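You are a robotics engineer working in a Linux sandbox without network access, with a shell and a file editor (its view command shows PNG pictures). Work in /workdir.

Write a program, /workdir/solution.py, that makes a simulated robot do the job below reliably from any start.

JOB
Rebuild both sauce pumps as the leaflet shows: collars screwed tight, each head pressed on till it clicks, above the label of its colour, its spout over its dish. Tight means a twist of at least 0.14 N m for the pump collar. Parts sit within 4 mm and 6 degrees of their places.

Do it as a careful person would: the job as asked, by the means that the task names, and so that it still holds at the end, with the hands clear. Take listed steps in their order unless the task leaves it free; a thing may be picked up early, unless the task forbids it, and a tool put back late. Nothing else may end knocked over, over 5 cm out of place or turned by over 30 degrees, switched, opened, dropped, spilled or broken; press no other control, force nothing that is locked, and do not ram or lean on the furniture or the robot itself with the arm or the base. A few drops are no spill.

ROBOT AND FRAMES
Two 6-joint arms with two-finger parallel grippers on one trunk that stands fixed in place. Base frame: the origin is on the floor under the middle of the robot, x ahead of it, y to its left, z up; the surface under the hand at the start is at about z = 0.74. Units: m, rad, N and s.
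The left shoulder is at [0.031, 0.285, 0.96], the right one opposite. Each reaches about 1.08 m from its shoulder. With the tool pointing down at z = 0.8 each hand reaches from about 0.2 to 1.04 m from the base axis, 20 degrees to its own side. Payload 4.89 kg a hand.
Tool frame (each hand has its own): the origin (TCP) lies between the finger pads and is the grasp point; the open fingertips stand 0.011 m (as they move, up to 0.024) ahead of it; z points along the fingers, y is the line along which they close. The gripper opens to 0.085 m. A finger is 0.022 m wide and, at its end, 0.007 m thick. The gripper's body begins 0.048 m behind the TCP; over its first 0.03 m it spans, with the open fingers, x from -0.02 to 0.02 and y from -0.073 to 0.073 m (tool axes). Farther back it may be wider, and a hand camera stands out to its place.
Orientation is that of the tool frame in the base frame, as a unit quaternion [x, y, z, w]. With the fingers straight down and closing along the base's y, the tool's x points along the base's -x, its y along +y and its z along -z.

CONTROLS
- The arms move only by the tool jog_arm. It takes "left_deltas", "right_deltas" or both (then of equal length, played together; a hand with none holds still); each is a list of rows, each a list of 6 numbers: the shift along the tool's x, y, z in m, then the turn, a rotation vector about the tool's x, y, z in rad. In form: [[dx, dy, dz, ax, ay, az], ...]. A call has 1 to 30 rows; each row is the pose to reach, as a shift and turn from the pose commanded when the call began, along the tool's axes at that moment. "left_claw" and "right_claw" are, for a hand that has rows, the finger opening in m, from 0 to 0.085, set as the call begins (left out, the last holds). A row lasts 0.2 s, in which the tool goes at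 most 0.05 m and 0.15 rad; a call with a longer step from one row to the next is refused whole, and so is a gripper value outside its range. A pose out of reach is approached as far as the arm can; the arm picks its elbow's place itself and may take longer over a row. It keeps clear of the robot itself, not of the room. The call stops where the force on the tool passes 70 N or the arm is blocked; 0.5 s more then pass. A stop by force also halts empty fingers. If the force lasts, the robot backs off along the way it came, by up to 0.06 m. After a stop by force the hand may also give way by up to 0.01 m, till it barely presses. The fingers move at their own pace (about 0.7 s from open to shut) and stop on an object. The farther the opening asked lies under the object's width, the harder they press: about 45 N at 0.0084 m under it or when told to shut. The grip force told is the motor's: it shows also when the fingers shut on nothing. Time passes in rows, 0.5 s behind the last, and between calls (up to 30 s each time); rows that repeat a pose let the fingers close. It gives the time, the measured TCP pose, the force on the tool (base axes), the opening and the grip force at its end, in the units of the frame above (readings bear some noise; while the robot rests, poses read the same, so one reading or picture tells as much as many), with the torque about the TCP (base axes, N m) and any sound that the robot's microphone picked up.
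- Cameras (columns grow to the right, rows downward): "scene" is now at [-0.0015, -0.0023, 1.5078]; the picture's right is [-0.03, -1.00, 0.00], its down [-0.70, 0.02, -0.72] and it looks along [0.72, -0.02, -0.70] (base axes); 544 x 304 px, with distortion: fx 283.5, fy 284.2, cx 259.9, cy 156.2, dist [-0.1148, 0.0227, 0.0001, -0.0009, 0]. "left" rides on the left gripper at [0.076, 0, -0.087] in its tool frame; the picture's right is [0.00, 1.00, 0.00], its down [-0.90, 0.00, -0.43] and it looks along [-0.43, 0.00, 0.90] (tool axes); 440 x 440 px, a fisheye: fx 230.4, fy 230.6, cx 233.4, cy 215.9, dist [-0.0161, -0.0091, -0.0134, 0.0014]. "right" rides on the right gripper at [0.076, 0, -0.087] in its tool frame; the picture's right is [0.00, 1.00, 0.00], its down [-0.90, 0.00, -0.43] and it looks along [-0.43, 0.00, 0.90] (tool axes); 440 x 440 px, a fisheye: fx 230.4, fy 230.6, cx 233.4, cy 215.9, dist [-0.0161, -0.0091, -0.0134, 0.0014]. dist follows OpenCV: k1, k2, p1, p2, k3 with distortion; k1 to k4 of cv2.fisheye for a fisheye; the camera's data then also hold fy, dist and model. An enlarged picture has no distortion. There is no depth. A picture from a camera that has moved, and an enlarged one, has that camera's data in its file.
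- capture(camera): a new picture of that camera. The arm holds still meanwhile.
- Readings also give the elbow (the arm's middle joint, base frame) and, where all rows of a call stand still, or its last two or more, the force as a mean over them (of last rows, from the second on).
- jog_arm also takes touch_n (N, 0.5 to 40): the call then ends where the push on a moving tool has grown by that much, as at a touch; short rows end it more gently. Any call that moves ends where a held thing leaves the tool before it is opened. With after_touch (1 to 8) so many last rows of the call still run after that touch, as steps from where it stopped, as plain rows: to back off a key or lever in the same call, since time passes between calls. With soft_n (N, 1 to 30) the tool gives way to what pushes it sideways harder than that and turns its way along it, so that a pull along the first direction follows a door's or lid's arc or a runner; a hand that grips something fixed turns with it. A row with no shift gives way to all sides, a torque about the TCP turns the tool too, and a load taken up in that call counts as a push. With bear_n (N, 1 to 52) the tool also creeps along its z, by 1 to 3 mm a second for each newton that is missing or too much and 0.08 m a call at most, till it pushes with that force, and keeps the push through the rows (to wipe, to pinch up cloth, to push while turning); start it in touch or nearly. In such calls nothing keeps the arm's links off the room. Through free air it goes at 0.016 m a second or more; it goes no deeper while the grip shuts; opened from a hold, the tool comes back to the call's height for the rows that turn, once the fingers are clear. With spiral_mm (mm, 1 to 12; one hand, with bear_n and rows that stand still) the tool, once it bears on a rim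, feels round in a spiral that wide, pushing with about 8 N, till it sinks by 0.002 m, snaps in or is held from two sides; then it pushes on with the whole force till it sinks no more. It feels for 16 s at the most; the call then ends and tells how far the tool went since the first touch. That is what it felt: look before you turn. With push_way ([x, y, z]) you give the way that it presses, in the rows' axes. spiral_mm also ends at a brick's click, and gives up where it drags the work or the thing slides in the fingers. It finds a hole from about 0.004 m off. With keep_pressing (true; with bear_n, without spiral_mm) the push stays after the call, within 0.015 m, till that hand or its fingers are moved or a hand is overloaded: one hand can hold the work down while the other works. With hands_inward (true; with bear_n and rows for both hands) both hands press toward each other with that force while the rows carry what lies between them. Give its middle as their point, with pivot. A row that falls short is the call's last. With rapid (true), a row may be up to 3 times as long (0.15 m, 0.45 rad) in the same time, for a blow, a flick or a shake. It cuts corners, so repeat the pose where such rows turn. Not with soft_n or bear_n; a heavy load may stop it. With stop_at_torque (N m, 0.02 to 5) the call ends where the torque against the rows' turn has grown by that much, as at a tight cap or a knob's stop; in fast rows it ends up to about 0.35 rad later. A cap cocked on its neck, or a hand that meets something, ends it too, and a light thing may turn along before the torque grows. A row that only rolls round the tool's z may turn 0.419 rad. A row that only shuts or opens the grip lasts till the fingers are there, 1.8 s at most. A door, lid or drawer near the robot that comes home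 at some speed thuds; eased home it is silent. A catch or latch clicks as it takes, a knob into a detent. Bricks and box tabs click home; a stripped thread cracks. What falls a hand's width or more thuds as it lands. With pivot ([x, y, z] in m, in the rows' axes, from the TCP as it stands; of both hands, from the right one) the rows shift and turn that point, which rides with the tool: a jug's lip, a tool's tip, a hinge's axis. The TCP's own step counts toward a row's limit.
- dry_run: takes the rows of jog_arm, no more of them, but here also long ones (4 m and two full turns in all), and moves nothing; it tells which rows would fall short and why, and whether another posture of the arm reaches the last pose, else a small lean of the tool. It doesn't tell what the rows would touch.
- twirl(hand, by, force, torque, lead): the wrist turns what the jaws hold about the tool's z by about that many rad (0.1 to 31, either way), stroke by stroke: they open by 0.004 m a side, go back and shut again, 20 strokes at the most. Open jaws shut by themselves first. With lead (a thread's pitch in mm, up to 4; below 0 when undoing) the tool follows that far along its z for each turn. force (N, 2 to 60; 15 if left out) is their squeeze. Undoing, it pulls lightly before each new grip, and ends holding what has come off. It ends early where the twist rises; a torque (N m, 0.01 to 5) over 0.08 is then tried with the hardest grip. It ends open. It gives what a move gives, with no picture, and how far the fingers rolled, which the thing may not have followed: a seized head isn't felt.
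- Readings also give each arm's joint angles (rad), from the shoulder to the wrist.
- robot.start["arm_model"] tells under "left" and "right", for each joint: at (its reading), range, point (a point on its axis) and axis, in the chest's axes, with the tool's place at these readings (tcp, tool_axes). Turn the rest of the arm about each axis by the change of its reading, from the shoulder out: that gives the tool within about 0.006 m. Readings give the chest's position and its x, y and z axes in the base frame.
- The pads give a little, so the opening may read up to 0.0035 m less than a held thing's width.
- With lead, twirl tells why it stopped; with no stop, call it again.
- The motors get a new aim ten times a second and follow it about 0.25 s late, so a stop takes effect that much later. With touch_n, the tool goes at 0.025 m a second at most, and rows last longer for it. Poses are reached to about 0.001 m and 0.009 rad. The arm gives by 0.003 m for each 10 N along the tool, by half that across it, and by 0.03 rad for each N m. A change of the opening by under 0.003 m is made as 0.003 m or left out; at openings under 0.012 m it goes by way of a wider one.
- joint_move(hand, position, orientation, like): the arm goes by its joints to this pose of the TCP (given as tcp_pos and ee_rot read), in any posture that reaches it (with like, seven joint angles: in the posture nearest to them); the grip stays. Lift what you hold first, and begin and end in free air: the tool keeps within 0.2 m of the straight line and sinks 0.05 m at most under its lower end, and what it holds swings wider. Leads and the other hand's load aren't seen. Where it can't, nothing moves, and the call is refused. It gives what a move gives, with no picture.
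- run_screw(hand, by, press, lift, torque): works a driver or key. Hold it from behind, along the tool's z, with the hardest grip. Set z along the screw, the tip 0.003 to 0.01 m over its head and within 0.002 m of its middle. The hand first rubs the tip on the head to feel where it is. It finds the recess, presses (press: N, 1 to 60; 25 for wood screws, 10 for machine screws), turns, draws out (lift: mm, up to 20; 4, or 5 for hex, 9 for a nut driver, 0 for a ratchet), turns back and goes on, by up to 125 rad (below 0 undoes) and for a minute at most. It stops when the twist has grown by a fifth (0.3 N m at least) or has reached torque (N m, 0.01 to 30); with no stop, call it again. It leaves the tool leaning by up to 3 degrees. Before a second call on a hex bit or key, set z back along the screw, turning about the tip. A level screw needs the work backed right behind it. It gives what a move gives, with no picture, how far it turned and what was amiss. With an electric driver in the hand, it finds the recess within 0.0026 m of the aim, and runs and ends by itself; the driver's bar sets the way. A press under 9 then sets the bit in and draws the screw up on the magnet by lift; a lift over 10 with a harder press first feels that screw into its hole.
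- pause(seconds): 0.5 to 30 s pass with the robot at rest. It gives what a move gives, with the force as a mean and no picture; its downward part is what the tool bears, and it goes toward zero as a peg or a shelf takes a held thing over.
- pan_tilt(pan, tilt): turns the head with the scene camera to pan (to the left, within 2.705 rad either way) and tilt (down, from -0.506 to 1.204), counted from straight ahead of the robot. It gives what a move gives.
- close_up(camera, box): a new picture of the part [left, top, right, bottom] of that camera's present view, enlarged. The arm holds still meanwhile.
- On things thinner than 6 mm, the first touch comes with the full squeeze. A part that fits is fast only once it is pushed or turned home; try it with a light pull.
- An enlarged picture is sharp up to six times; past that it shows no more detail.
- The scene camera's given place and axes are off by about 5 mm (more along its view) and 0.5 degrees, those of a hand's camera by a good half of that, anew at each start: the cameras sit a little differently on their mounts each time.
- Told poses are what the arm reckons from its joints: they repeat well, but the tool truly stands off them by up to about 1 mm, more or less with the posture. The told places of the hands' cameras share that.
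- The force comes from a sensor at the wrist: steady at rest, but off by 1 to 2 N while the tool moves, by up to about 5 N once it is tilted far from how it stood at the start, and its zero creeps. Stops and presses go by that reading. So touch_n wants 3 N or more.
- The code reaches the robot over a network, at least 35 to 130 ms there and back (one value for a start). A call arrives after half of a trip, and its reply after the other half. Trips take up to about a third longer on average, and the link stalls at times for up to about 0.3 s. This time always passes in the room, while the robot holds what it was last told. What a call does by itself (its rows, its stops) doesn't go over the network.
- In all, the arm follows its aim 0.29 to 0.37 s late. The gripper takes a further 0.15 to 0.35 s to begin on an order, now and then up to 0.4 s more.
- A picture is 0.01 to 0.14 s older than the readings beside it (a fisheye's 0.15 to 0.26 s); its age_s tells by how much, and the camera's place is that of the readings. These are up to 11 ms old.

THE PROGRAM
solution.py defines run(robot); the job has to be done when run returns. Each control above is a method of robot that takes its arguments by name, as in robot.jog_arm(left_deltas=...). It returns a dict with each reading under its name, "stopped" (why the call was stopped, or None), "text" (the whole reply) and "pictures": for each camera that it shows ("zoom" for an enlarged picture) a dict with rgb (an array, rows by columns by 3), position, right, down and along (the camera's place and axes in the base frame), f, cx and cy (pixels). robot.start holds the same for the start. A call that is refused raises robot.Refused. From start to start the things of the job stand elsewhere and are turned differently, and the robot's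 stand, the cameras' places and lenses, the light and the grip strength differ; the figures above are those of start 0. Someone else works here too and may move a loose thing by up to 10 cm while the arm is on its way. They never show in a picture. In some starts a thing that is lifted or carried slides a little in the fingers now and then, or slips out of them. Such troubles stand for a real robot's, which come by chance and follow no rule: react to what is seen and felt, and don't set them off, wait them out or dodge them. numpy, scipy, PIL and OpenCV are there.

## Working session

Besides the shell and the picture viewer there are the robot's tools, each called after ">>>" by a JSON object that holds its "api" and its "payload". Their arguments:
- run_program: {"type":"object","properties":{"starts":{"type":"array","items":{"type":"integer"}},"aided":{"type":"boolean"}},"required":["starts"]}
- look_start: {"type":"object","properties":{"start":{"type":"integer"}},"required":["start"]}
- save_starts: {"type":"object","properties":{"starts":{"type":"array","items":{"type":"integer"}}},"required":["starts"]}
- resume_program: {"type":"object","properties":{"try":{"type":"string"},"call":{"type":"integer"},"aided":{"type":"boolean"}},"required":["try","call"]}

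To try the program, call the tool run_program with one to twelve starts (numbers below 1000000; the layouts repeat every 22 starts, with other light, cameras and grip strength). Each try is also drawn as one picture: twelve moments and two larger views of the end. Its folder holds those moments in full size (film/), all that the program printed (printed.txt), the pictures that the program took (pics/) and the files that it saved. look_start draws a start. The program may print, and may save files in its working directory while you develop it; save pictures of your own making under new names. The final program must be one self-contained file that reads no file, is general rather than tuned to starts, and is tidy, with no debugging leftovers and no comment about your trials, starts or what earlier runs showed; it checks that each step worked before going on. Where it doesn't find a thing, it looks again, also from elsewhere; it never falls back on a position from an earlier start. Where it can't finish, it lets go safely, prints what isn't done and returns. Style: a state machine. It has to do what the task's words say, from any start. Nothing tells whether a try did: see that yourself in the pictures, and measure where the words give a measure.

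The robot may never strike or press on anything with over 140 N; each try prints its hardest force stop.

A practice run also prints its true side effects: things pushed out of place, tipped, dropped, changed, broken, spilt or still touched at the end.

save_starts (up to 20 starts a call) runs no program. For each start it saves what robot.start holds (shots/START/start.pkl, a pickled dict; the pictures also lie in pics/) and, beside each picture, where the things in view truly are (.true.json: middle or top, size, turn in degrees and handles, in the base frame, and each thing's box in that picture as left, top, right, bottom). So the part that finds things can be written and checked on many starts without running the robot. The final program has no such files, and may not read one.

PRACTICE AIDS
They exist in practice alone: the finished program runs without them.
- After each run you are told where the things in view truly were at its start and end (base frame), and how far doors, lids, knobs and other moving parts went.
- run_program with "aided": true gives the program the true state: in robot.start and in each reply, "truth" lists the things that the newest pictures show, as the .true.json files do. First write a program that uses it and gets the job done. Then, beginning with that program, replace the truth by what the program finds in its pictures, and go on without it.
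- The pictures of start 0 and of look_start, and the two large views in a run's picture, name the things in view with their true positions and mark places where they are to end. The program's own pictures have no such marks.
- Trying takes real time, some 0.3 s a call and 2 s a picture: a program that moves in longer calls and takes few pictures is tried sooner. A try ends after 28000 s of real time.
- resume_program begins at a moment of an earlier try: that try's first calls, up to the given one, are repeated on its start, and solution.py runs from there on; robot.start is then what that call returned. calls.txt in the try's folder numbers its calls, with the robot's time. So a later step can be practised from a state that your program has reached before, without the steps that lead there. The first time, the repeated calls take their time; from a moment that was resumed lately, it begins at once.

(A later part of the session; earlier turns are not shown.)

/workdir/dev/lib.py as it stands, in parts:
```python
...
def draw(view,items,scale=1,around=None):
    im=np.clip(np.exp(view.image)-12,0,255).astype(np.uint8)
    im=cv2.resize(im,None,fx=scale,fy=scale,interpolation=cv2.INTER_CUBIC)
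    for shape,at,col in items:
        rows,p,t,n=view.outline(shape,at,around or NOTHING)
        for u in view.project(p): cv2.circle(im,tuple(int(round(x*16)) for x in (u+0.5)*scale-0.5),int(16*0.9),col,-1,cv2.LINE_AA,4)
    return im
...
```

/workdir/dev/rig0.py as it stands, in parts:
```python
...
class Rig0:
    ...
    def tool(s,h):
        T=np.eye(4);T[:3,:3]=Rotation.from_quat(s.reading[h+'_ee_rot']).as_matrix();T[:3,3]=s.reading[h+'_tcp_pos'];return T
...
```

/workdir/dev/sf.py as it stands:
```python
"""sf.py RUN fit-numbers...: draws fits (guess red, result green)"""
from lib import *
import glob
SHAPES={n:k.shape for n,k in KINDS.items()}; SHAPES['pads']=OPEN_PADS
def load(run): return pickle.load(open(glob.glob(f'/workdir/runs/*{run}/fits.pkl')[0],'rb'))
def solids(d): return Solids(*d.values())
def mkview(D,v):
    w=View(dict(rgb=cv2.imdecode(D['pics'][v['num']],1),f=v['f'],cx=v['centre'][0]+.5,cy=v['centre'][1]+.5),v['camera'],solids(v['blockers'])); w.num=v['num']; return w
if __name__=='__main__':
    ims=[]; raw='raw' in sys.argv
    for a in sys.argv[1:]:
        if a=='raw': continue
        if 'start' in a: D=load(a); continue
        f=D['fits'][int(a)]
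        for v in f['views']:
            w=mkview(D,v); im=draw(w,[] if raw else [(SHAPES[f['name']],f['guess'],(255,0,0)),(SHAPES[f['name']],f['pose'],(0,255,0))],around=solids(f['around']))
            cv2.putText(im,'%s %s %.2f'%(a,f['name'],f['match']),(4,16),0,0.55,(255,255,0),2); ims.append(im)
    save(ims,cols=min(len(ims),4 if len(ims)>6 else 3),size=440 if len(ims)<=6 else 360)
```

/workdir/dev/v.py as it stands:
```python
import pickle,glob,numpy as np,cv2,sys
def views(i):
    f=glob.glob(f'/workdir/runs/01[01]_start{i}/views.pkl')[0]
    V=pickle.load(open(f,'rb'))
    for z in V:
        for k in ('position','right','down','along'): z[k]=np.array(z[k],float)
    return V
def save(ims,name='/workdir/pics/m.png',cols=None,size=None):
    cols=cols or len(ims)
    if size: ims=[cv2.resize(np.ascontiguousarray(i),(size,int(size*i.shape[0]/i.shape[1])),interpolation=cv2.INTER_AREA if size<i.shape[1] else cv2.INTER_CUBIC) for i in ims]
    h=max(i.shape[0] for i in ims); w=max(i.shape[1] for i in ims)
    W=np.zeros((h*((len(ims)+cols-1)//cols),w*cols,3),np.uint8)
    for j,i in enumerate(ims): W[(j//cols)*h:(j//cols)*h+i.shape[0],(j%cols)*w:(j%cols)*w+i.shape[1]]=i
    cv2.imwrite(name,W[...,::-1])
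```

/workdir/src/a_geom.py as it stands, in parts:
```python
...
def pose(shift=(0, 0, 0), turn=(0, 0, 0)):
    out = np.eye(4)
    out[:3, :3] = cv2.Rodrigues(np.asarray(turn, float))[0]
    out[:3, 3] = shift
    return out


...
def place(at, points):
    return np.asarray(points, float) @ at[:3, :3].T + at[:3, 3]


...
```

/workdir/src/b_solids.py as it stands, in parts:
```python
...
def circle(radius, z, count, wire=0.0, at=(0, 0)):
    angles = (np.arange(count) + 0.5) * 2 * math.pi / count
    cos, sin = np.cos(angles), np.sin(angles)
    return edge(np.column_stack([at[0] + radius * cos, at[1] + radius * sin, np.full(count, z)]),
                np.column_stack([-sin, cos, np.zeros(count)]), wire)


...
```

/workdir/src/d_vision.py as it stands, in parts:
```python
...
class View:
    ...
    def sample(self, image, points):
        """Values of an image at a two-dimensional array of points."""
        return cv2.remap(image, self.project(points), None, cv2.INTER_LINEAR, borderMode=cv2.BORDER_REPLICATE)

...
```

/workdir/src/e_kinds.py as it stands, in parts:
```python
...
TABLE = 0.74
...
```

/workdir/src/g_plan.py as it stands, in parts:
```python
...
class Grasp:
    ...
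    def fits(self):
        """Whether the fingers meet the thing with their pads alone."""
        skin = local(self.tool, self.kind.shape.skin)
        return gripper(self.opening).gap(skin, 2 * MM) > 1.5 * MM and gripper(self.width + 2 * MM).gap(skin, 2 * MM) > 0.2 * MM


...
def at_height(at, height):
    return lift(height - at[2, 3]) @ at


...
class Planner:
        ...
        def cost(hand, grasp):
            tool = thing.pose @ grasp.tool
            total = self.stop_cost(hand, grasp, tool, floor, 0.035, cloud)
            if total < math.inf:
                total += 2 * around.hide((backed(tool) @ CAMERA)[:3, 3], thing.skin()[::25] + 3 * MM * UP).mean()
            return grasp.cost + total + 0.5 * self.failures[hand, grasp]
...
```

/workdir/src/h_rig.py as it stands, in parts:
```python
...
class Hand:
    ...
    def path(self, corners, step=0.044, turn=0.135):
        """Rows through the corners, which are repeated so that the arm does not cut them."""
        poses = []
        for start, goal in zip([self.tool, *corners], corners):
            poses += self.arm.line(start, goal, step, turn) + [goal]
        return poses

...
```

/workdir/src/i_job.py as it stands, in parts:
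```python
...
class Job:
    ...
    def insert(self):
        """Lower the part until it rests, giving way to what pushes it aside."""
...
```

>>> {"api": "run_program", "payload": {"starts": [1,4,3], "aided": true}}

```text
start 1: the program ran to its end; ended at 743 s after 316 calls; force stops 0; side effects: none; picture: runs/014_start1/film.png
truly, at the start (base frame, m): twin pump stand middle [0.802, -0.141, 0.792], turned -85.0 degrees; pump lid middle [0.864, 0.089, 0.753], turned 79.0 degrees; pump barrel middle [0.997, 0.254, 0.801], turned 33.0 degrees; valve ball middle [0.925, 0.272, 0.748], turned -168.0 degrees; pump spring middle [0.741, 0.199, 0.773], turned -4.0 degrees; pump piston middle [0.635, 0.171, 0.784], turned -14.0 degrees; drip dish middle [0.632, -0.178, 0.748], turned -28.0 degrees; pump lid middle [0.897, -0.375, 0.753], turned 24.0 degrees; pump barrel middle [1.027, -0.426, 0.801], turned -20.0 degrees; valve ball middle [0.793, -0.335, 0.748], turned -150.0 degrees; pump spring middle [0.843, -0.58, 0.765], turned 130.0 degrees; pump piston middle [0.706, -0.582, 0.785], turned 141.0 degrees; drip dish middle [0.629, 0.018, 0.748], turned -167.0 degrees; pump collar middle [0.88, 0.344, 0.748], turned 131.0 degrees; cream pump head middle [0.725, 0.347, 0.763], turned -154.0 degrees; pump collar middle [0.712, -0.342, 0.748], turned -177.0 degrees
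truly, at the end (base frame, m): twin pump stand middle [0.802, -0.141, 0.792], turned -85.0 degrees; pump lid middle [0.843, -0.194, 0.851], turned -86.0 degrees; pump barrel middle [0.843, -0.193, 0.822], turned 1.0 degrees; pump spring middle [0.844, -0.194, 0.81], turned -55.0 degrees; pump piston middle [0.843, -0.193, 0.879], turned -4.0 degrees; drip dish middle [0.741, -0.202, 0.76], turned -38.0 degrees; pump lid middle [0.834, -0.082, 0.851], turned 94.0 degrees; pump barrel middle [0.834, -0.082, 0.822], turned 2.0 degrees; valve ball middle [0.843, -0.193, 0.775], turned -145.0 degrees; pump spring middle [0.834, -0.082, 0.81], turned 108.0 degrees; pump piston middle [0.835, -0.082, 0.879], turned 159.0 degrees; drip dish middle [0.732, -0.091, 0.76], turned 47.0 degrees; pump collar middle [0.834, -0.082, 0.879], turned -77.0 degrees; cream pump head middle [0.793, -0.086, 0.932], turned -85.0 degrees; pump collar middle [0.843, -0.193, 0.879], turned 34.0 degrees; red pump head middle [0.801, -0.196, 0.932], turned -86.0 degrees
Both pumps are rebuilt.
sim 743 s, real 759 s, 316 calls, 100 pics

start 4: the program ran to its end; ended at 1198 s after 737 calls; force stops 0; side effects: none; picture: runs/014_start4/film.png
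truly, at the start (base frame, m): twin pump stand middle [0.844, 0.057, 0.792], turned -80.0 degrees; pump lid middle [0.841, 0.271, 0.753], turned -82.0 degrees; pump barrel middle [0.957, 0.333, 0.801], turned 136.0 degrees; valve ball middle [0.598, 0.316, 0.748], turned -103.0 degrees; pump spring middle [0.781, 0.532, 0.765], turned -51.0 degrees; pump piston middle [0.748, 0.411, 0.792], turned -105.0 degrees; drip dish middle [0.647, 0.07, 0.748], turned 92.0 degrees; pump lid middle [0.818, -0.153, 0.753], turned -88.0 degrees; pump barrel middle [0.697, -0.426, 0.801], turned -29.0 degrees; valve ball middle [0.89, -0.243, 0.756], turned -163.0 degrees; pump spring middle [1.052, -0.294, 0.765], turned -110.0 degrees; pump piston middle [0.888, -0.418, 0.785], turned 70.0 degrees; drip dish middle [0.628, -0.021, 0.748], turned -12.0 degrees; pump collar middle [0.67, 0.22, 0.748], turned 45.0 degrees; cream pump head middle [0.677, 0.332, 0.763], turned 21.0 degrees; pump collar middle [0.64, 0.143, 0.748], turned 74.0 degrees
truly, at the end (base frame, m): twin pump stand middle [0.795, 0.086, 0.792], turned -81.0 degrees; pump lid middle [0.823, 0.147, 0.851], turned -82.0 degrees; pump barrel middle [0.822, 0.148, 0.822], turned -173.0 degrees; valve ball middle [0.822, 0.147, 0.775], turned -121.0 degrees; pump spring middle [0.823, 0.148, 0.81], turned -81.0 degrees; pump piston middle [0.822, 0.148, 0.88], turned -105.0 degrees; drip dish middle [0.722, 0.131, 0.76], turned -63.0 degrees; pump lid middle [0.84, 0.036, 0.851], turned -82.0 degrees; pump barrel middle [0.84, 0.037, 0.822], turned -84.0 degrees; valve ball middle [0.84, 0.037, 0.775], turned -39.0 degrees; pump spring middle [0.839, 0.036, 0.81], turned -76.0 degrees; pump piston middle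 [0.84, 0.037, 0.879], turned 90.0 degrees; drip dish middle [0.738, 0.021, 0.76], turned -150.0 degrees; pump collar middle [0.822, 0.148, 0.879], turned 68.0 degrees; cream pump head middle [0.775, 0.141, 0.911], turned -82.0 degrees; pump collar middle [0.84, 0.037, 0.879], turned -105.0 degrees
carry: the right arm was stopped: stopped in row 12 (right hand): the held thing left the tool; the commanded pose is now the measured one
choose: there is no way to fit the ball of the right pump
approach: the collar is not where it was
inspect: the cream head is not where it was
approach: the cream head is not where it was
approach: the cream head is not where it was
approach: the cream head is not where it was
approach: the cream head is not where it was
approach: the cream head is not where it was
approach: the cream head is not where it was
approach: the cream head is not where it was
approach: the cream head is not where it was
approach: the cream head is not where it was
Not done: cream head of the left pump, red head of the right pump
sim 1198 s, real 1310 s, 737 calls, 331 pics

start 3: the program ran to its end; ended at 1079 s after 645 calls; force stops 0; side effects: none; picture: runs/014_start3/film.png
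truly, at the start (base frame, m): twin pump stand middle [0.839, -0.074, 0.792], turned -82.0 degrees; pump lid middle [0.799, 0.182, 0.753], turned 0.0 degrees; pump barrel middle [0.918, 0.138, 0.801], turned 103.0 degrees; valve ball middle [0.618, 0.368, 0.748], turned -23.0 degrees; pump spring middle [0.658, 0.164, 0.765], turned -43.0 degrees; pump piston middle [0.699, 0.108, 0.784], turned -71.0 degrees; drip dish middle [0.616, -0.228, 0.748], turned 4.0 degrees; pump lid middle [0.863, -0.283, 0.753], turned 99.0 degrees; pump barrel middle [0.943, -0.536, 0.801], turned -156.0 degrees; valve ball middle [0.834, -0.393, 0.756], turned 58.0 degrees; pump spring middle [0.631, -0.162, 0.765], turned -114.0 degrees; pump piston middle [0.697, -0.288, 0.785], turned -89.0 degrees; drip dish middle [0.665, -0.355, 0.748], turned -15.0 degrees; pump collar middle [0.938, 0.209, 0.748], turned -123.0 degrees; cream pump head middle [0.674, 0.285, 0.765], turned 99.0 degrees; pump collar middle [0.65, -0.069, 0.748], turned -117.0 degrees
truly, at the end (base frame, m): twin pump stand middle [0.81, -0.084, 0.792], turned -82.0 degrees; pump lid middle [0.838, -0.023, 0.851], turned 97.0 degrees; pump barrel middle [0.855, -0.134, 0.822], turned 96.0 degrees; valve ball middle [0.839, -0.024, 0.775], turned -44.0 degrees; pump spring middle [0.838, -0.024, 0.81], turned 12.0 degrees; pump piston middle [0.856, -0.135, 0.879], turned -66.0 degrees; drip dish middle [0.737, -0.039, 0.76], turned 159.0 degrees; pump lid middle [0.855, -0.134, 0.851], turned 97.0 degrees; pump barrel middle [0.839, -0.024, 0.822], turned -173.0 degrees; valve ball middle [0.855, -0.134, 0.775], turned 27.0 degrees; pump spring middle [0.855, -0.135, 0.81], turned -179.0 degrees; pump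 piston middle [0.838, -0.024, 0.879], turned -68.0 degrees; drip dish middle [0.752, -0.148, 0.76], turned -3.0 degrees; pump collar middle [0.839, -0.024, 0.879], turned 34.0 degrees; cream pump head middle [0.796, -0.03, 0.941], turned -82.0 degrees; pump collar middle [0.855, -0.134, 0.879], turned 40.0 degrees
grip: the left arm was stopped: stopped in row 3 (left hand): the held thing left the tool; the commanded pose is now the measured one
choose: there is no way to fit the cream head of the left pump
choose: there is no way to fit the cream head of the left pump
choose: there is no way to fit the cream head of the left pump
choose: there is no way to fit the cream head of the left pump
choose: there is no way to fit the cream head of the left pump
choose: there is no way to fit the cream head of the left pump
choose: there is no way to fit the cream head of the left pump
choose: there is no way to fit the cream head of the left pump
choose: there is no way to fit the cream head of the left pump
choose: there is no way to fit the cream head of the left pump
choose: there is no way to fit the cream head of the left pump
choose: there is no way to fit the cream head of the left pump
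Not done: cream head of the left pump
sim 1079 s, real 1171 s, 645 calls, 295 pics
```

```bash
cd /workdir && cat /tmp/det.txt | tail -16; cat > dev/lg.sh <<'E'
#!/bin/bash
# lg.sh RUN PATTERN [lines after=20] [occurrence=1] [lines before=0]: compact excerpt of a log
f=$(ls -d /workdir/runs/*$1)/log.txt; n=$(grep -n -E "$2" $f | sed -n "${4:-1}p" | cut -d: -f1)
sed -n "$((n-${5:-0})),\$p" $f | grep -v -E "jog_a . n[0-9]+ +\[.*w[0-9.]+ *$" | grep -v -E "^(CHOOSE|AIM|GRIP|CARRY|RELEASE|INSERT|INSPECT)" | head -${3:-20} | sed -E "s/ \(real [0-9]+\)//; s/^ +//; s/jog_a //; s/stopped in row ([0-9]+) \([a-z ]+\): the force on the tool.*/TOUCH/; s/'(left|right)_claw': //; s/'touch_n': /t/; s/ T \[[^]]*\]//; s/ pump//; s/ cost.*//" | cut -c1-${W:-165}
E
chmod +x dev/lg.sh; dev/lg.sh 014_start1 "APPROACH.*collar" 24 2; echo; dev/lg.sh 014_start1 "APPROACH.*head" 22 1
```

```text
5; 1 time 18.0 25; 11 time 17.1 25; 12 time 15.5 25; 2 time 17.1 25; 13 time 18.3 25; 3 time 18.7 25; 14 time 16.5 25; 4 time 19.9 25; 15 time 17.3 25; 5 time 20.2 25; 16 time 17.3 25; 6 time 18.6 25; 17 time 18.7 25; 7 time 18.9 25; 18 time 19.0 25; 8 time 24.9 25; 19 time 38.1 25; 9 time 31.9 25; 
stand      n=20 true min 0.45@10 med 0.54 (fit 0.00/0.00 merit 0.00/0.00) dmax 2.7 | next max 0.26@10 (fit 0.00 merit 0.00) med 0.24
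leaflet    n=20 true min 0.33@16 med 0.69 (fit 0.00/0.00 merit 0.00/0.00) dmax 0.0 | next max 0.27@8 (fit 0.00 merit 0.00) med 0.27
left rack  n=20 true min 0.41@10 med 0.46 (fit 0.00/0.00 merit 0.00/0.00) dmax 0.0 | next max 0.34@12 (fit 0.00 merit 0.00) med 0.32
right rack n=20 true min 0.38@8 med 0.46 (fit 0.00/0.00 merit 0.00/0.00) dmax 0.0 | next max 0.24@6 (fit 0.00 merit 0.00) med 0.18
lid        n=40 true min 0.56@17 med 0.65 (fit 0.00/0.00 merit 0.00/0.00) dmax 2.6 | next max 0.35@15 (fit 0.00 merit 0.00) med 0.30
red head   n=20 true min 0.47@17 med 0.56 (fit 0.00/0.00 merit 0.00/0.00) dmax 3.7 | next max 0.39@17 (fit 0.00 merit 0.00) med 0.34
barrel     n=40 true min 0.42@12 med 0.54 (fit 0.00/0.00 merit 0.00/0.00) dmax 2.1 | next max 0.37@4 (fit 0.00 merit 0.00) med 0.35
cream head n=20 true min 0.47@17 med 0.59 (fit 0.00/0.00 merit 0.00/0.00) dmax 5.6 | next max 0.42@19 (fit 0.00 merit 0.00) med 0.37
dish       n=40 true min 0.48@18 med 0.57 (fit 0.00/0.00 merit 0.00/0.00) dmax 2.5 | next max 0.43@18 (fit 0.00 merit 0.00) med 0.39
collar     n=40 true min 0.47@11 med 0.67 (fit 0.00/0.00 merit 0.00/0.00) dmax 2.0 | next max 0.10@19 (fit 0.00 merit 0.00) med 0.08
piston     n=40 true min 0.42@17 med 0.50 (fit 0.00/0.00 merit 0.00/0.00) dmax 3.2 | next max 0.29@15 (fit 0.00 merit 0.00) med 0.24
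spring     n=40 true min 0.41@7 med 0.47 (fit 0.00/0.00 merit 0.00/0.00) dmax 2.9 | next max 0.35@15 (fit 0.00 merit 0.00) med 0.26
ball       n=40 true min 0.35@3 med 0.49 (fit 0.00/0.00 merit 0.00/0.00) dmax 5.3 | next max 0.37@12 (fit 0.00 merit 0.00) med 0.24
APPROACH 430s collar right pitch 0 at [843 -193 878] -> collar of the right [843 -193 878]
fit104 collar [238] m0.57 n110 d [0.0 0.0 0.1] [0.1 0.0 0.0] at [843.4 -193.5 138.5] err[-0.6 -0.5 1.0] yaw 34.6/-142.0 tilt 0.3/0
#239 435s r n8 {t6.0} [843.4 -193.6 903.6] F [-1.4 0.2 1.8] w53.6  
TIGHTEN 435s 
#240 479s twirl r n0 {'hand': 'right', 'by': 12.0, 'force': 15.0, 'torque': 0.22, 'lead': 3.0} [843.8 -193.2 899.7] F [-1.0 0.7 1.4] w62.3  ['fingers rolled: 12.008'
#241 516s twirl r n0 {'hand': 'right', 'by': 12.0, 'force': 15.0, 'torque': 0.22, 'lead': 3.0} [843.7 -193.4 899.3] F [-1.4 0.0 1.3] w61.6 the twist at the wrist ros
fit105 collar [243] m0.55 n111 d [-0.3 0.7 0.0] [0.1 -0.2 0.0] at [843.1 -192.8 130.0] err[0.1 0.2 -0.5] yaw 34.6/34.0 tilt 0.3/0
APPROACH 517s collar left pitch -10 at [880 344 740] -> collar of the left [834 -82 878]
#246 527s l n1 {0.054000000000000006} [869.8 344.0 814.2] F [-0.8 -0.6 1.0] w53.6  
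fit106 collar [247] m0.66 n141 d [-0.8 -0.6 0.2] [-0.3 0.2 0.0] at [879.5 343.8 0.1] err[-0.5 -0.2 0.6] yaw -0.0/131.0 tilt 0.2/0
#248 531s l n8 {t6.0} [877.2 344.1 765.7] F [-0.3 -1.0 1.4] w53.6  
#249 533s l n1 {0.0} [877.2 344.1 765.8] F [-0.2 -1.0 1.5] w41.8  
fit107 piston [252] m0.70 n57 d [0.2 -0.1 0.3] [0.3 0.2 -0.0] at [835.8 -81.1 95.3] err[-0.9 0.7 0.8] yaw 19.6/161.0 tilt 0.5/0
fit108 collar [254] m0.64 n118 d [0.2 -0.1 0.4] [-0.0 -0.0 0.0] at [836.5 -82.0 195.8] err[-0.5 0.0 0.3] yaw -25.7/106.0 tilt 0.3/0
fit109 collar [254] m0.63 n119 d [-0.1 -0.1 0.8] [-0.0 -0.2 0.0] at [836.9 -82.1 195.4] err[-0.2 -0.2 -0.1] yaw -25.7/106.0 tilt 0.4/0
fit110 collar [254] m0.64 n119 d [-0.3 -0.0 1.0] [-0.0 -0.4 0.0] at [837.1 -82.2 195.3] err[-0.0 -0.2 -0.2] yaw -25.7/106.0 tilt 0.6/0
fit111 piston [252, 254] m0.69 n66 d [0.1 -0.2 -0.1] [-0.7 -0.3 0.0] at [837.3 -82.5 94.9] err[-0.1 -0.1 0.4] yaw 19.6/161.0 tilt 0.9/0
#255 543s l n10 {t6.0} [833.6 -80.7 903.9] F [-1.0 -0.9 1.1] w41.8 TOUCH
#256 545s l n1 {0.054000000000000006} [833.6 -80.7 903.9] F [-0.6 -1.3 0.9] w54.4  
fit112 collar [258] m0.64 n114 d [-0.9 0.7 0.1] [0.0 -0.1 0.0] at [834.9 -81.1 138.1] err[-1.1 -0.1 0.6] yaw -25.6/106.0 tilt 0.4/0
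APPROACH 546s collar right pitch 0 at [835 -81 878] -> collar of the left [835 -81 878]
#259 548s r n1 {0.054000000000000006} [449.8 -619.6 1119.8] F [-1.1 0.1 1.3] w53.6  
fit113 collar [262] m0.60 n113 d [0.4 0.2 0.5] [0.2 0.0 0.0] at [835.3 -80.9 138.6] err[-0.7 0.1 1.1] yaw -25.6/106.0 tilt 0.5/0
#263 562s r n8 {t6.0} [835.7 -81.4 904.3] F [-0.4 0.4 1.8] w53.6  

APPROACH 645s red head right pitch 0 at [623 -411 740] -> red head of the right [843 -193 917]
#268 647s r n1 {0.052000000000000005} [832.1 -82.4 949.8] F [-0.7 0.7 0.5] w52.6  
fit115 red head [271] m0.63 n111 d [-1.6 -0.7 -0.1] [0.5 0.4 -0.5] at [620.7 -411.6 -0.6] 
#272 658s r n9 {t6.0} [620.5 -412.0 792.4] F [-0.8 0.9 1.7] w52.6  
#273 660s r n1 {0.0} [620.6 -412.1 792.5] F [-1.2 0.7 1.7] w39.6  
fit116 piston [276] m0.72 n48 d [-1.0 -0.3 0.2] [-0.5 -0.4 0.0] at [843.8 -193.8 95.2] err[0.5 -0.5 0.7] yaw 4.6/-4.0 tilt 1.2/0
fit117 red head [278] m0.57 n93 d [0.1 0.0 -0.2] [0.0 0.0 -0.1] at [843.1 -193.4 196.0] 
fit118 red head [278] m0.59 n93 d [0.3 0.0 -0.6] [0.1 0.4 0.0] at [842.8 -193.1 196.4] 
fit119 red head [278] m0.59 n93 d [0.4 0.0 -0.7] [0.1 0.6 0.0] at [842.7 -192.9 196.5] 
fit120 piston [276, 278] m0.67 n57 d [0.0 -0.0 0.1] [-0.5 -0.6 0.0] at [844.1 -193.9 95.2] err[0.6 -0.5 0.6] yaw 4.6/-4.0 tilt 1.9/0
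#279 670s r n6 {t6.0} [843.0 -192.5 970.4] F [-0.6 0.4 1.8] w39.6 TOUCH
#280 671s r n1 {0.052000000000000005} [843.0 -192.5 970.4] F [-1.1 0.5 1.8] w51.8  
fit121 red head [282] m0.69 n111 d [-0.6 -0.2 0.1] [-0.5 0.5 -0.2] at [842.4 -192.8 177.2] 
APPROACH 673s red head right pitch 0 at [842 -193 917] -> red head of the right [842 -193 917]
fit122 red head [284] m0.70 n111 d [0.1 0.5 0.2] [-0.4 -0.2 0.1] at [842.5 -192.2 177.5] 
PRESS 677s 
#285 679s r n1 {0.0} [843.9 -192.0 1020.9] F [-0.7 0.6 1.1] w0.0  
#286 682s r n7 {t4.0} [842.2 -190.8 988.1] F [-0.6 0.2 1.8] w0.0 TOUCH
#287 686s r n15 {'bear_n': 52.0} [842.4 -190.9 979.5] F [-2.8 -0.4 52.3] w0.0  ['heard: snap']
#290 690s r n1 {0.052000000000000005} [842.2 -191.1 1037.6] F [-0.6 0.2 0.9] w51.8  
fit123 red head [291] m0.72 n109 d [-0.1 -0.3 -0.9] [0.3 -0.7 0.3] at [842.4 -192.2 169.7] 
APPROACH 690s cream head left pitch -20 at [743 309 741] -> cream head of the left [834 -82 918]
```

```bash
cd /workdir && W=150 dev/lg.sh 014_start4 "TROUBLE" 14 1 8 | cut -c1-150; grep -A1 "^SURVEY" runs/014_start4/log.txt | grep -o "ball[^;]*" | head -8 | xargs; echo ---; dev/lg.sh 014_start4 "TROUBLE.*collar" 12 1 9;  grep -A3 "^SURVEY" runs/014_start4/log.txt | grep -o "collar[^;]*" | head -8 | xargs; echo ---; dev/lg.sh 014_start4 "APPROACH.*head" 26 1
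```

```text
fit55 barrel [146] m0.63 n136 d [-0.6 0.4 0.7] [0.1 -0.0 0.9] at [697.7 -425.9 0.6] err[0.6 0.2 0.6] yaw 60.4/-29.0 tilt 0.1/0
#147 246s r n9 {t6.0} [696.1 -424.8 862.5] F [0.1 0.9 0.3] w42.5  
#148 248s r n1 {0.0} [696.1 -424.8 862.5] F [0.0 0.8 0.6] w29.5  
#150 252s r n13  [867.4 3.8 1007.7] F [0.3 0.4 -0.2] w0.0 stopped in row 12 (right hand): the held thing left the tool ['heard: thud']
!! TROUBLE Trouble('the right arm was stopped: stopped in row 12 (right hand): the held thing left the tool; the commanded pose is now the measured on
RECOVER 252s barrel right pitch -10 at [698 -426 741] -> barrel of the right [840 36 761]
#151 254s pause r n0 {'seconds': 1.0} [867.4 3.6 1007.7] F [0.6 0.5 0.1] w0.0  
#152 255s r n1 {0.041999999999999996} [867.4 3.6 1007.7] F [0.7 0.5 0.0] w42.5  
SURVEY 255s 
stand [796 86 792] 0.59; dish [723 131 760] 0.55; dish [739 21 760] 0.55; lid [823 147 851] 0.59; lid [841 35 852] 0.61; barrel [824 147 822] 0.56; le
APPROACH 276s barrel right pitch -109 at [893 -82 756] -> None [668 -86 755]
fit56 barrel [180] m0.60 n89 d [-2.2 0.7 0.5] [-0.0 -0.2 0.0] at [890.7 -81.6 16.3] err[-0.7 0.7 1.6] yaw -4.9/-96.0 tilt 87.8/88
#181 299s r n9 {t6.0} [997.9 -96.5 774.2] F [-0.2 0.1 0.2] w42.5  
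#182 301s r n1 {0.0} [997.9 -96.6 774.2] F [-0.3 0.9 0.7] w28.8  
ball [600 312 749] 0.52 ball [890 -247 757] 0.40 ball [601 313 749] 0.49 ball [1291 -585 749] 0.37 ball [825 146 775] 0.49 ball [890 -246 757] 0.33 ball [824 146 775] 0.49 ball [841 37 774] 0.33
---
APPROACH 560s collar left pitch 0 at [641 143 740] -> collar of the left [823 147 878]
#336 570s l n1 {0.054000000000000006} [641.0 143.0 814.6] F [-0.5 1.5 1.5] w54.4  
fit124 collar [337] m0.03 n140 d [5.9 1.1 0.5] [-0.0 0.1 0.0] at [647.3 144.2 0.2] err[-4.7 73.2 0.7] yaw -0.0/54.0 tilt 0.1/0
fit125 collar [339] m0.07 n141 d [13.0 1.1 0.4] [-0.0 0.0 0.0] at [654.4 144.2 0.1] err[2.4 73.2 0.6] yaw -0.0/54.0 tilt 0.1/0
fit126 collar [341] m0.02 n141 d [0.0 0.0 0.0] [0.0 0.0 0.0] at [641.4 143.2 -0.3] err[-10.6 72.2 0.2] yaw 0.0/54.0 tilt 0.0/0
!! TROUBLE Trouble('the collar is not where it was')
RECOVER 574s collar left pitch 0 at [641 143 740] -> collar of the left [823 147 878]
#342 576s pause r n0 {'seconds': 1.0} [449.3 -619.0 1119.8] F [0.5 -0.3 0.2] w24.5  
#343 577s l n1 {0.054000000000000006} [671.6 162.5 889.5] F [-0.3 0.3 1.1] w54.4  
SURVEY 577s 
stand [796 86 792] 0.59; dish [722 131 760] 0.55; dish [739 21 760] 0.55; lid [823 147 850] 0.59; lid [840 37 851] 0.61; barrel [823 148 822] 0.56; barrel [841 36 82
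APPROACH 596s collar left pitch 0 at [671 220 740] -> collar of the left [823 147 877]
collar [671 220 749] 0.66 collar [641 143 748] 0.65 collar [671 221 749] 0.65 collar [641 143 748] 0.60 collar [671 220 749] 0.68 collar [641 143 748] 0.63 collar [671 220 748] 0.67 collar [654 71 747] 0.60
---
APPROACH 826s cream head left pitch 0 at [664 371 740] -> cream head of the left [823 147 917]
#411 828s l n1 {0.052000000000000005} [839.3 38.6 949.4] F [0.5 1.3 0.5] w51.8  
fit145 cream head [413] m0.49 n109 d [-2.6 0.3 0.1] [0.9 0.9 -1.3] at [662.0 372.0 0.7] err[0.2 0.7 0.4] yaw 21.0/21.0 tilt 0.5/0
#414 837s l n9 {t6.0} [662.7 371.7 793.8] F [0.8 1.5 1.1] w51.8  
#415 839s l n1 {0.0} [662.7 371.9 793.9] F [0.3 1.6 1.1] w39.6  
fit146 piston [418] m0.69 n48 d [-1.3 0.9 0.1] [-0.5 -0.3 -0.0] at [823.1 147.9 95.1] err[0.9 0.3 0.6] yaw -5.9/-105.0 tilt 1.1/0
fit147 cream head [420] m0.41 n85 d [0.3 -0.0 -0.2] [0.0 0.0 -0.1] at [822.6 149.4 196.5] err[0.1 0.9 0.5] yaw -81.0/-81.0 tilt 0.2/1
fit148 cream head [420] m0.41 n85 d [0.5 -0.0 -0.5] [0.0 0.6 -0.2] at [822.4 150.1 196.9] err[0.0 1.2 0.9] yaw -80.9/-81.0 tilt 0.6/1
fit149 cream head [420] m0.44 n85 d [0.6 -0.0 -0.7] [0.0 0.8 -0.2] at [822.4 150.3 197.1] err[0.0 1.4 1.1] yaw -80.9/-81.0 tilt 0.7/1
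fit150 piston [418, 420] m0.67 n56 d [-0.0 0.0 0.2] [-0.4 -0.2 -0.0] at [822.9 148.2 95.2] err[0.8 0.5 0.7] yaw -5.9/-105.0 tilt 1.6/0
#421 848s l n6 {t6.0} [822.7 148.4 971.6] F [0.4 1.3 1.1] w39.6 TOUCH
#422 850s l n1 {0.052000000000000005} [822.7 148.4 971.6] F [0.4 1.4 1.2] w51.8  
fit151 cream head [424] m0.09 n110 d [-1.4 -1.3 0.2] [0.3 -1.9 1.1] at [820.9 148.1 179.1] err[3.9 -0.4 29.8] yaw -79.9/-82.0 tilt 1.8/40
fit152 cream head [426] m0.12 n111 d [-1.0 -2.0 -0.1] [0.9 -0.6 1.5] at [821.3 147.7 177.9] err[4.8 -1.4 29.5] yaw -79.5/-82.0 tilt 1.1/40
fit153 cream head [428] m0.09 n110 d [4.5 3.3 0.3] [-1.4 0.8 -3.4] at [827.3 149.5 177.1] err[10.9 4.9 29.9] yaw -84.3/-82.0 tilt 1.7/40
!! TROUBLE Trouble('the cream head is not where it was')
RECOVER 855s cream head left pitch 0 at [822 149 918] -> cream head of the left [823 149 918]
#429 857s pause r n0 {'seconds': 1.0} [451.2 -621.0 1120.6] F [-0.1 0.2 0.3] w24.5  
#430 858s l n1 {0.052000000000000005} [773.8 139.8 1124.3] F [0.1 0.3 1.3] w51.8  
SURVEY 858s 
stand [796 86 792] 0.59; dish [722 131 760] 0.55; dish [739 21 760] 0.55; lid [823 147 851] 0.59; lid [840 37 851] 0.61; barrel [823 148 823] 0.56; barrel [841 36 82
APPROACH 876s cream head left pitch 0 at [823 149 918] -> cream head of the left [823 149 918]
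fit154 cream head [458] m0.08 n110 d [-0.1 2.9 -0.0] [-1.2 0.4 -0.3] at [822.5 151.3 177.5] err[6.2 4.3 30.1] yaw -81.1/-82.0 tilt 1.4/40
fit155 cream head [460] m0.15 n107 d [-10.1 -3.3 -0.2] [0.4 -2.5 0.8] at [812.2 145.8 179.6] err[-5.0 -2.6 29.9] yaw -80.1/-82.0 tilt 2.3/40
fit156 cream head [462] m0.12 n108 d [5.0 6.7 -0.1] [-2.5 -0.0 -7.8] at [828.0 149.5 177.8] err[11.2 8.6 30.1] yaw -88.7/-82.0 tilt 2.5/40
!! TROUBLE Trouble('the cream head is not where it was')
```

```bash
cd /workdir && dev/lg.sh 014_start3 "TROUBLE" 9 1 7;  grep -A3 "^SURVEY" runs/014_start3/log.txt | grep -o "cream[^;]*" | head -4 | xargs; python3 -c "
import sys; sys.path.insert(0,'dev')
from v import *
save([cv2.imread(f'runs/014_start{i}/film.png')[...,::-1] for i in (3,)]); print(cv2.imread('pics/m.png').shape)"; ls runs/014_start3/film runs/014_start3/pics | head -30
```

```text
fit128 cream head [311] m0.58 n115 d [0.4 0.1 0.4] [-0.2 -0.9 -0.2] at [633.1 278.3 0.4] err[0.1 0.4 -0.9] yaw 99.6/99.0 tilt 1.0/2
#312 714s l n9 {t6.0} [634.1 276.6 793.8] F [-0.1 1.2 1.0] w53.5  
#313 716s l n1 {0.0} [634.1 276.6 793.9] F [-0.4 1.1 1.4] w39.2  
#314 718s l n3  [634.5 276.8 828.9] F [-0.6 0.7 0.3] w0.0 stopped in row 3 (left hand): the held thing left the tool;  
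!! TROUBLE Trouble('the left arm was stopped: stopped in row 3 (left hand): the held thing left the tool; the commanded pose is now the measured one')
RECOVER 718s cream head left pitch -10 at [633 278 740] -> cream head of the left [838 -23 917]
#315 719s pause r n0 {'seconds': 1.0} [450.1 -620.3 1118.8] F [0.9 0.4 -0.8] w52.1  
#316 721s l n1 {0.052000000000000005} [634.5 276.8 828.7] F [-0.6 0.5 0.5] w52.4  
SURVEY 721s 
cream head [674 285 764] 0.58 cream head [694 285 764] 0.57 cream head left pitch -10 at [652 281 741] -> cream head of the left pump [839 -23 916] cost 0.55 cream head [796 -30 941] 0.57
(1000, 1280, 3)
runs/014_start3/film:
00_0s.png
01_46s.png
02_72s.png
03_118s.png
04_152s.png
05_221s.png
06_280s.png
07_392s.png
08_530s.png
09_792s.png
10_933s.png
11_1079s.png

runs/014_start3/pics:
000_left.json
000_left.png
000_right.json
000_right.png
000_scene.json
000_scene.png
002_zoom.json
002_zoom.png
003_zoom.json
003_zoom.png
004_zoom.json
004_zoom.png
005_zoom.json
005_zoom.png
007_zoom.json
```

```bash
cd /workdir
cat > /tmp/a.py <<'E'
import sys; sys.path.insert(0,'/workdir/dev')
from sf import *
ims=[]
for r in ('014_start1','014_start3','014_start4'):
    D=load(r); F=[f for f in D['fits'] if f['state']=='inspect' and f['name'] in('ball','spring')]
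    print(r,[(f['name'],round(f['match'],2)) for f in F])
    for f in (F[0],F[4],F[-1]):
        w=mkview(D,f['views'][0]); ims.append(draw(w,[])[110:330,110:330])
save(ims,cols=3,size=300)
E
python3 /tmp/a.py
```

```text
014_start1 [('ball', 0.36), ('spring', 0.5), ('ball', 0.31), ('spring', 0.48), ('ball', 0.65), ('ball', 0.56), ('spring', 0.49), ('spring', 0.26)]
014_start3 [('ball', 0.43), ('spring', 0.47), ('ball', 0.39), ('spring', 0.47), ('ball', 0.67), ('ball', 0.5), ('spring', 0.51), ('spring', 0.51)]
014_start4 [('ball', 0.37), ('spring', 0.45), ('ball', 0.41), ('spring', 0.46), ('ball', 0.45), ('ball', 0.53), ('spring', 0.49), ('spring', 0.44)]
```

View /workdir/pics/m.png

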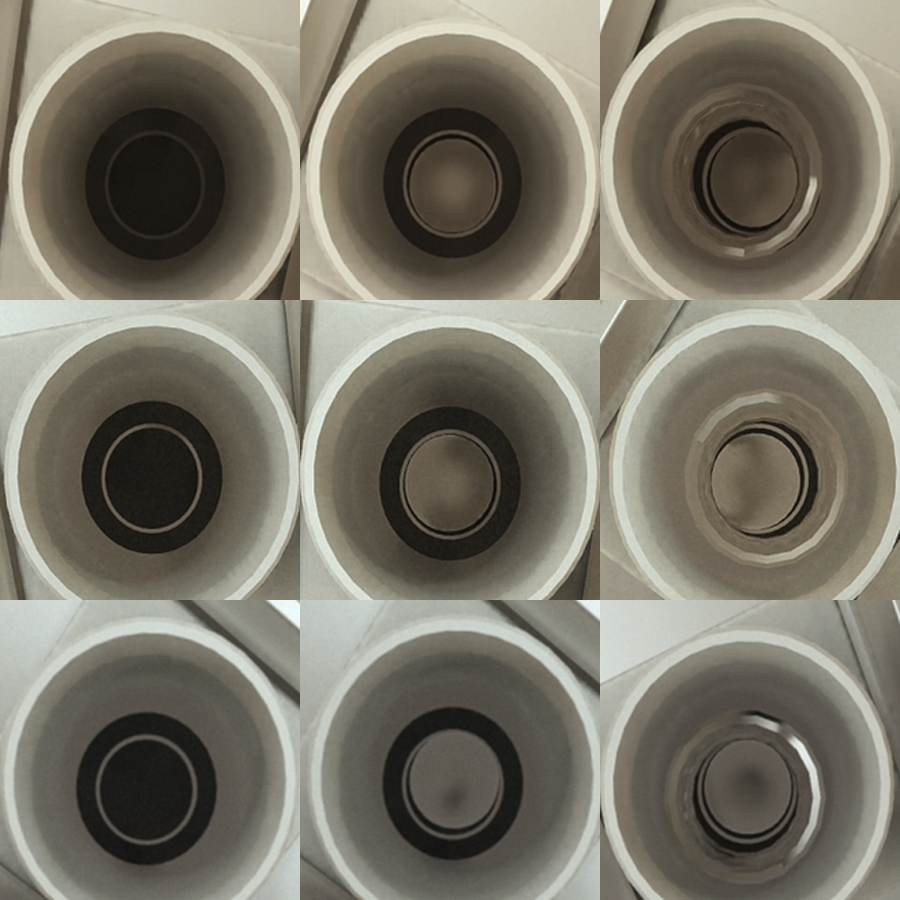

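```bash
cd /workdir && cat > /tmp/a.py <<'E'
import sys; sys.path.insert(0,'/workdir/dev')
from sf import *
for r in ('014_start1','014_start3','014_start4'):
    D=load(r); F=[f for f in D['fits'] if f['state']=='inspect' and f['name'] in('ball','spring')]; o=[]
    for f in [F[0],F[2]]+F[4:]:
        w=mkview(D,f['views'][0]); at=at_height(pose(f['guess'][:3,3]),TABLE+.045)
        c,g=(np.median(w.sample(w.image,place(at,circle(r,0,32)[None,:,:3]))) for r in (4,11)); o.append(round(float(c-g),2))
    print(o)
E
python3 /tmp/a.py; grep -h "fit" runs/014_start*/log.txt | awk '{print $2}' | sort | uniq -c | xargs; cat > dev/fs.py <<'E'
"""fit statistics by state and kind over runs"""
from sf import *
import collections
S=collections.defaultdict(list)
for r in sorted(sum((glob.glob(f'/workdir/runs/{a}*/fits.pkl') for a in sys.argv[1:]),[])):
    for i,f in enumerate(pickle.load(open(r,'rb'))['fits']): S[f['state'],f['name']].append((f['match'],r.split('/')[-2].replace('_start',':'),i))
for k in sorted(S):
    v=sorted(S[k]); print('%-22s n%-3d med %.2f  low:'%(' '.join(k),len(v),v[len(v)//2][0]),' '.join('%.2f(%s#%d)'%x for x in v[:3] if x[0]<0.36))
E
python3 dev/fs.py 014
```

```text
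[-0.06, -0.05, 0.75, 0.7, -0.25, -0.04]
[-0.03, -0.04, 0.79, 0.78, -0.14, 0.0]
[0.03, -0.01, 0.95, 0.98, 0.04, 0.04]
13 TROUBLE 36 ball 82 barrel 45 collar 47 cream 30 dish 48 lid 12 pads 53 piston 17 red 45 spring 35 stand
aim ball               n18  med 0.66  low: 0.08(014:1#62) 0.23(014:1#55) 0.23(014:3#59)
aim barrel             n48  med 0.51  low: 0.18(014:4#44) 0.18(014:4#48) 0.21(014:4#45)
aim collar             n18  med 0.62  low: 0.36(014:3#101)
aim cream head         n9   med 0.53  low: 
aim dish               n18  med 0.72  low: 0.25(014:4#25) 0.28(014:4#23)
aim lid                n28  med 0.56  low: 
aim piston             n30  med 0.67  low: 
aim red head           n9   med 0.57  low: 
aim spring             n27  med 0.42  low: 0.33(014:4#89) 0.35(014:4#93) 0.36(014:1#74)
aim stand              n12  med 0.52  low: 
approach ball          n6   med 0.56  low: 0.35(014:4#73)
approach barrel        n8   med 0.60  low: 
approach collar        n15  med 0.56  low: 0.02(014:4#126) 0.03(014:4#124) 0.07(014:4#125)
approach cream head    n32  med 0.11  low: 0.06(014:4#167) 0.07(014:4#175) 0.08(014:4#172)
approach dish          n6   med 0.79  low: 
approach lid           n7   med 0.65  low: 
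approach piston        n6   med 0.68  low: 
approach red head      n4   med 0.63  low: 
approach spring        n6   med 0.48  low: 
approach stand         n4   med 0.51  low: 
calibrate pads         n12  med 0.81  low: 
carry barrel           n19  med 0.51  low: 
carry lid              n6   med 0.52  low: 
carry piston           n11  med 0.70  low: 
carry stand            n12  med 0.53  low: 
inspect ball           n12  med 0.45  low: 0.31(014:1#49) 0.36(014:1#40)
inspect barrel         n7   med 0.53  low: 
inspect collar         n6   med 0.57  low: 
inspect cream head     n5   med 0.12  low: 0.09(014:4#151) 0.09(014:4#153) 0.12(014:4#152)
inspect dish           n6   med 0.82  low: 
inspect lid            n7   med 0.51  low: 
inspect piston         n6   med 0.73  low: 
inspect red head       n2   med 0.69  low: 
inspect spring         n12  med 0.48  low: 0.26(014:1#82)
press cream head       n1   med 0.66  low: 
press red head         n2   med 0.72  low: 
read_labels stand      n3   med 0.48  low: 
slide stand            n4   med 0.48  low: 
tighten collar         n6   med 0.56  low: 
```

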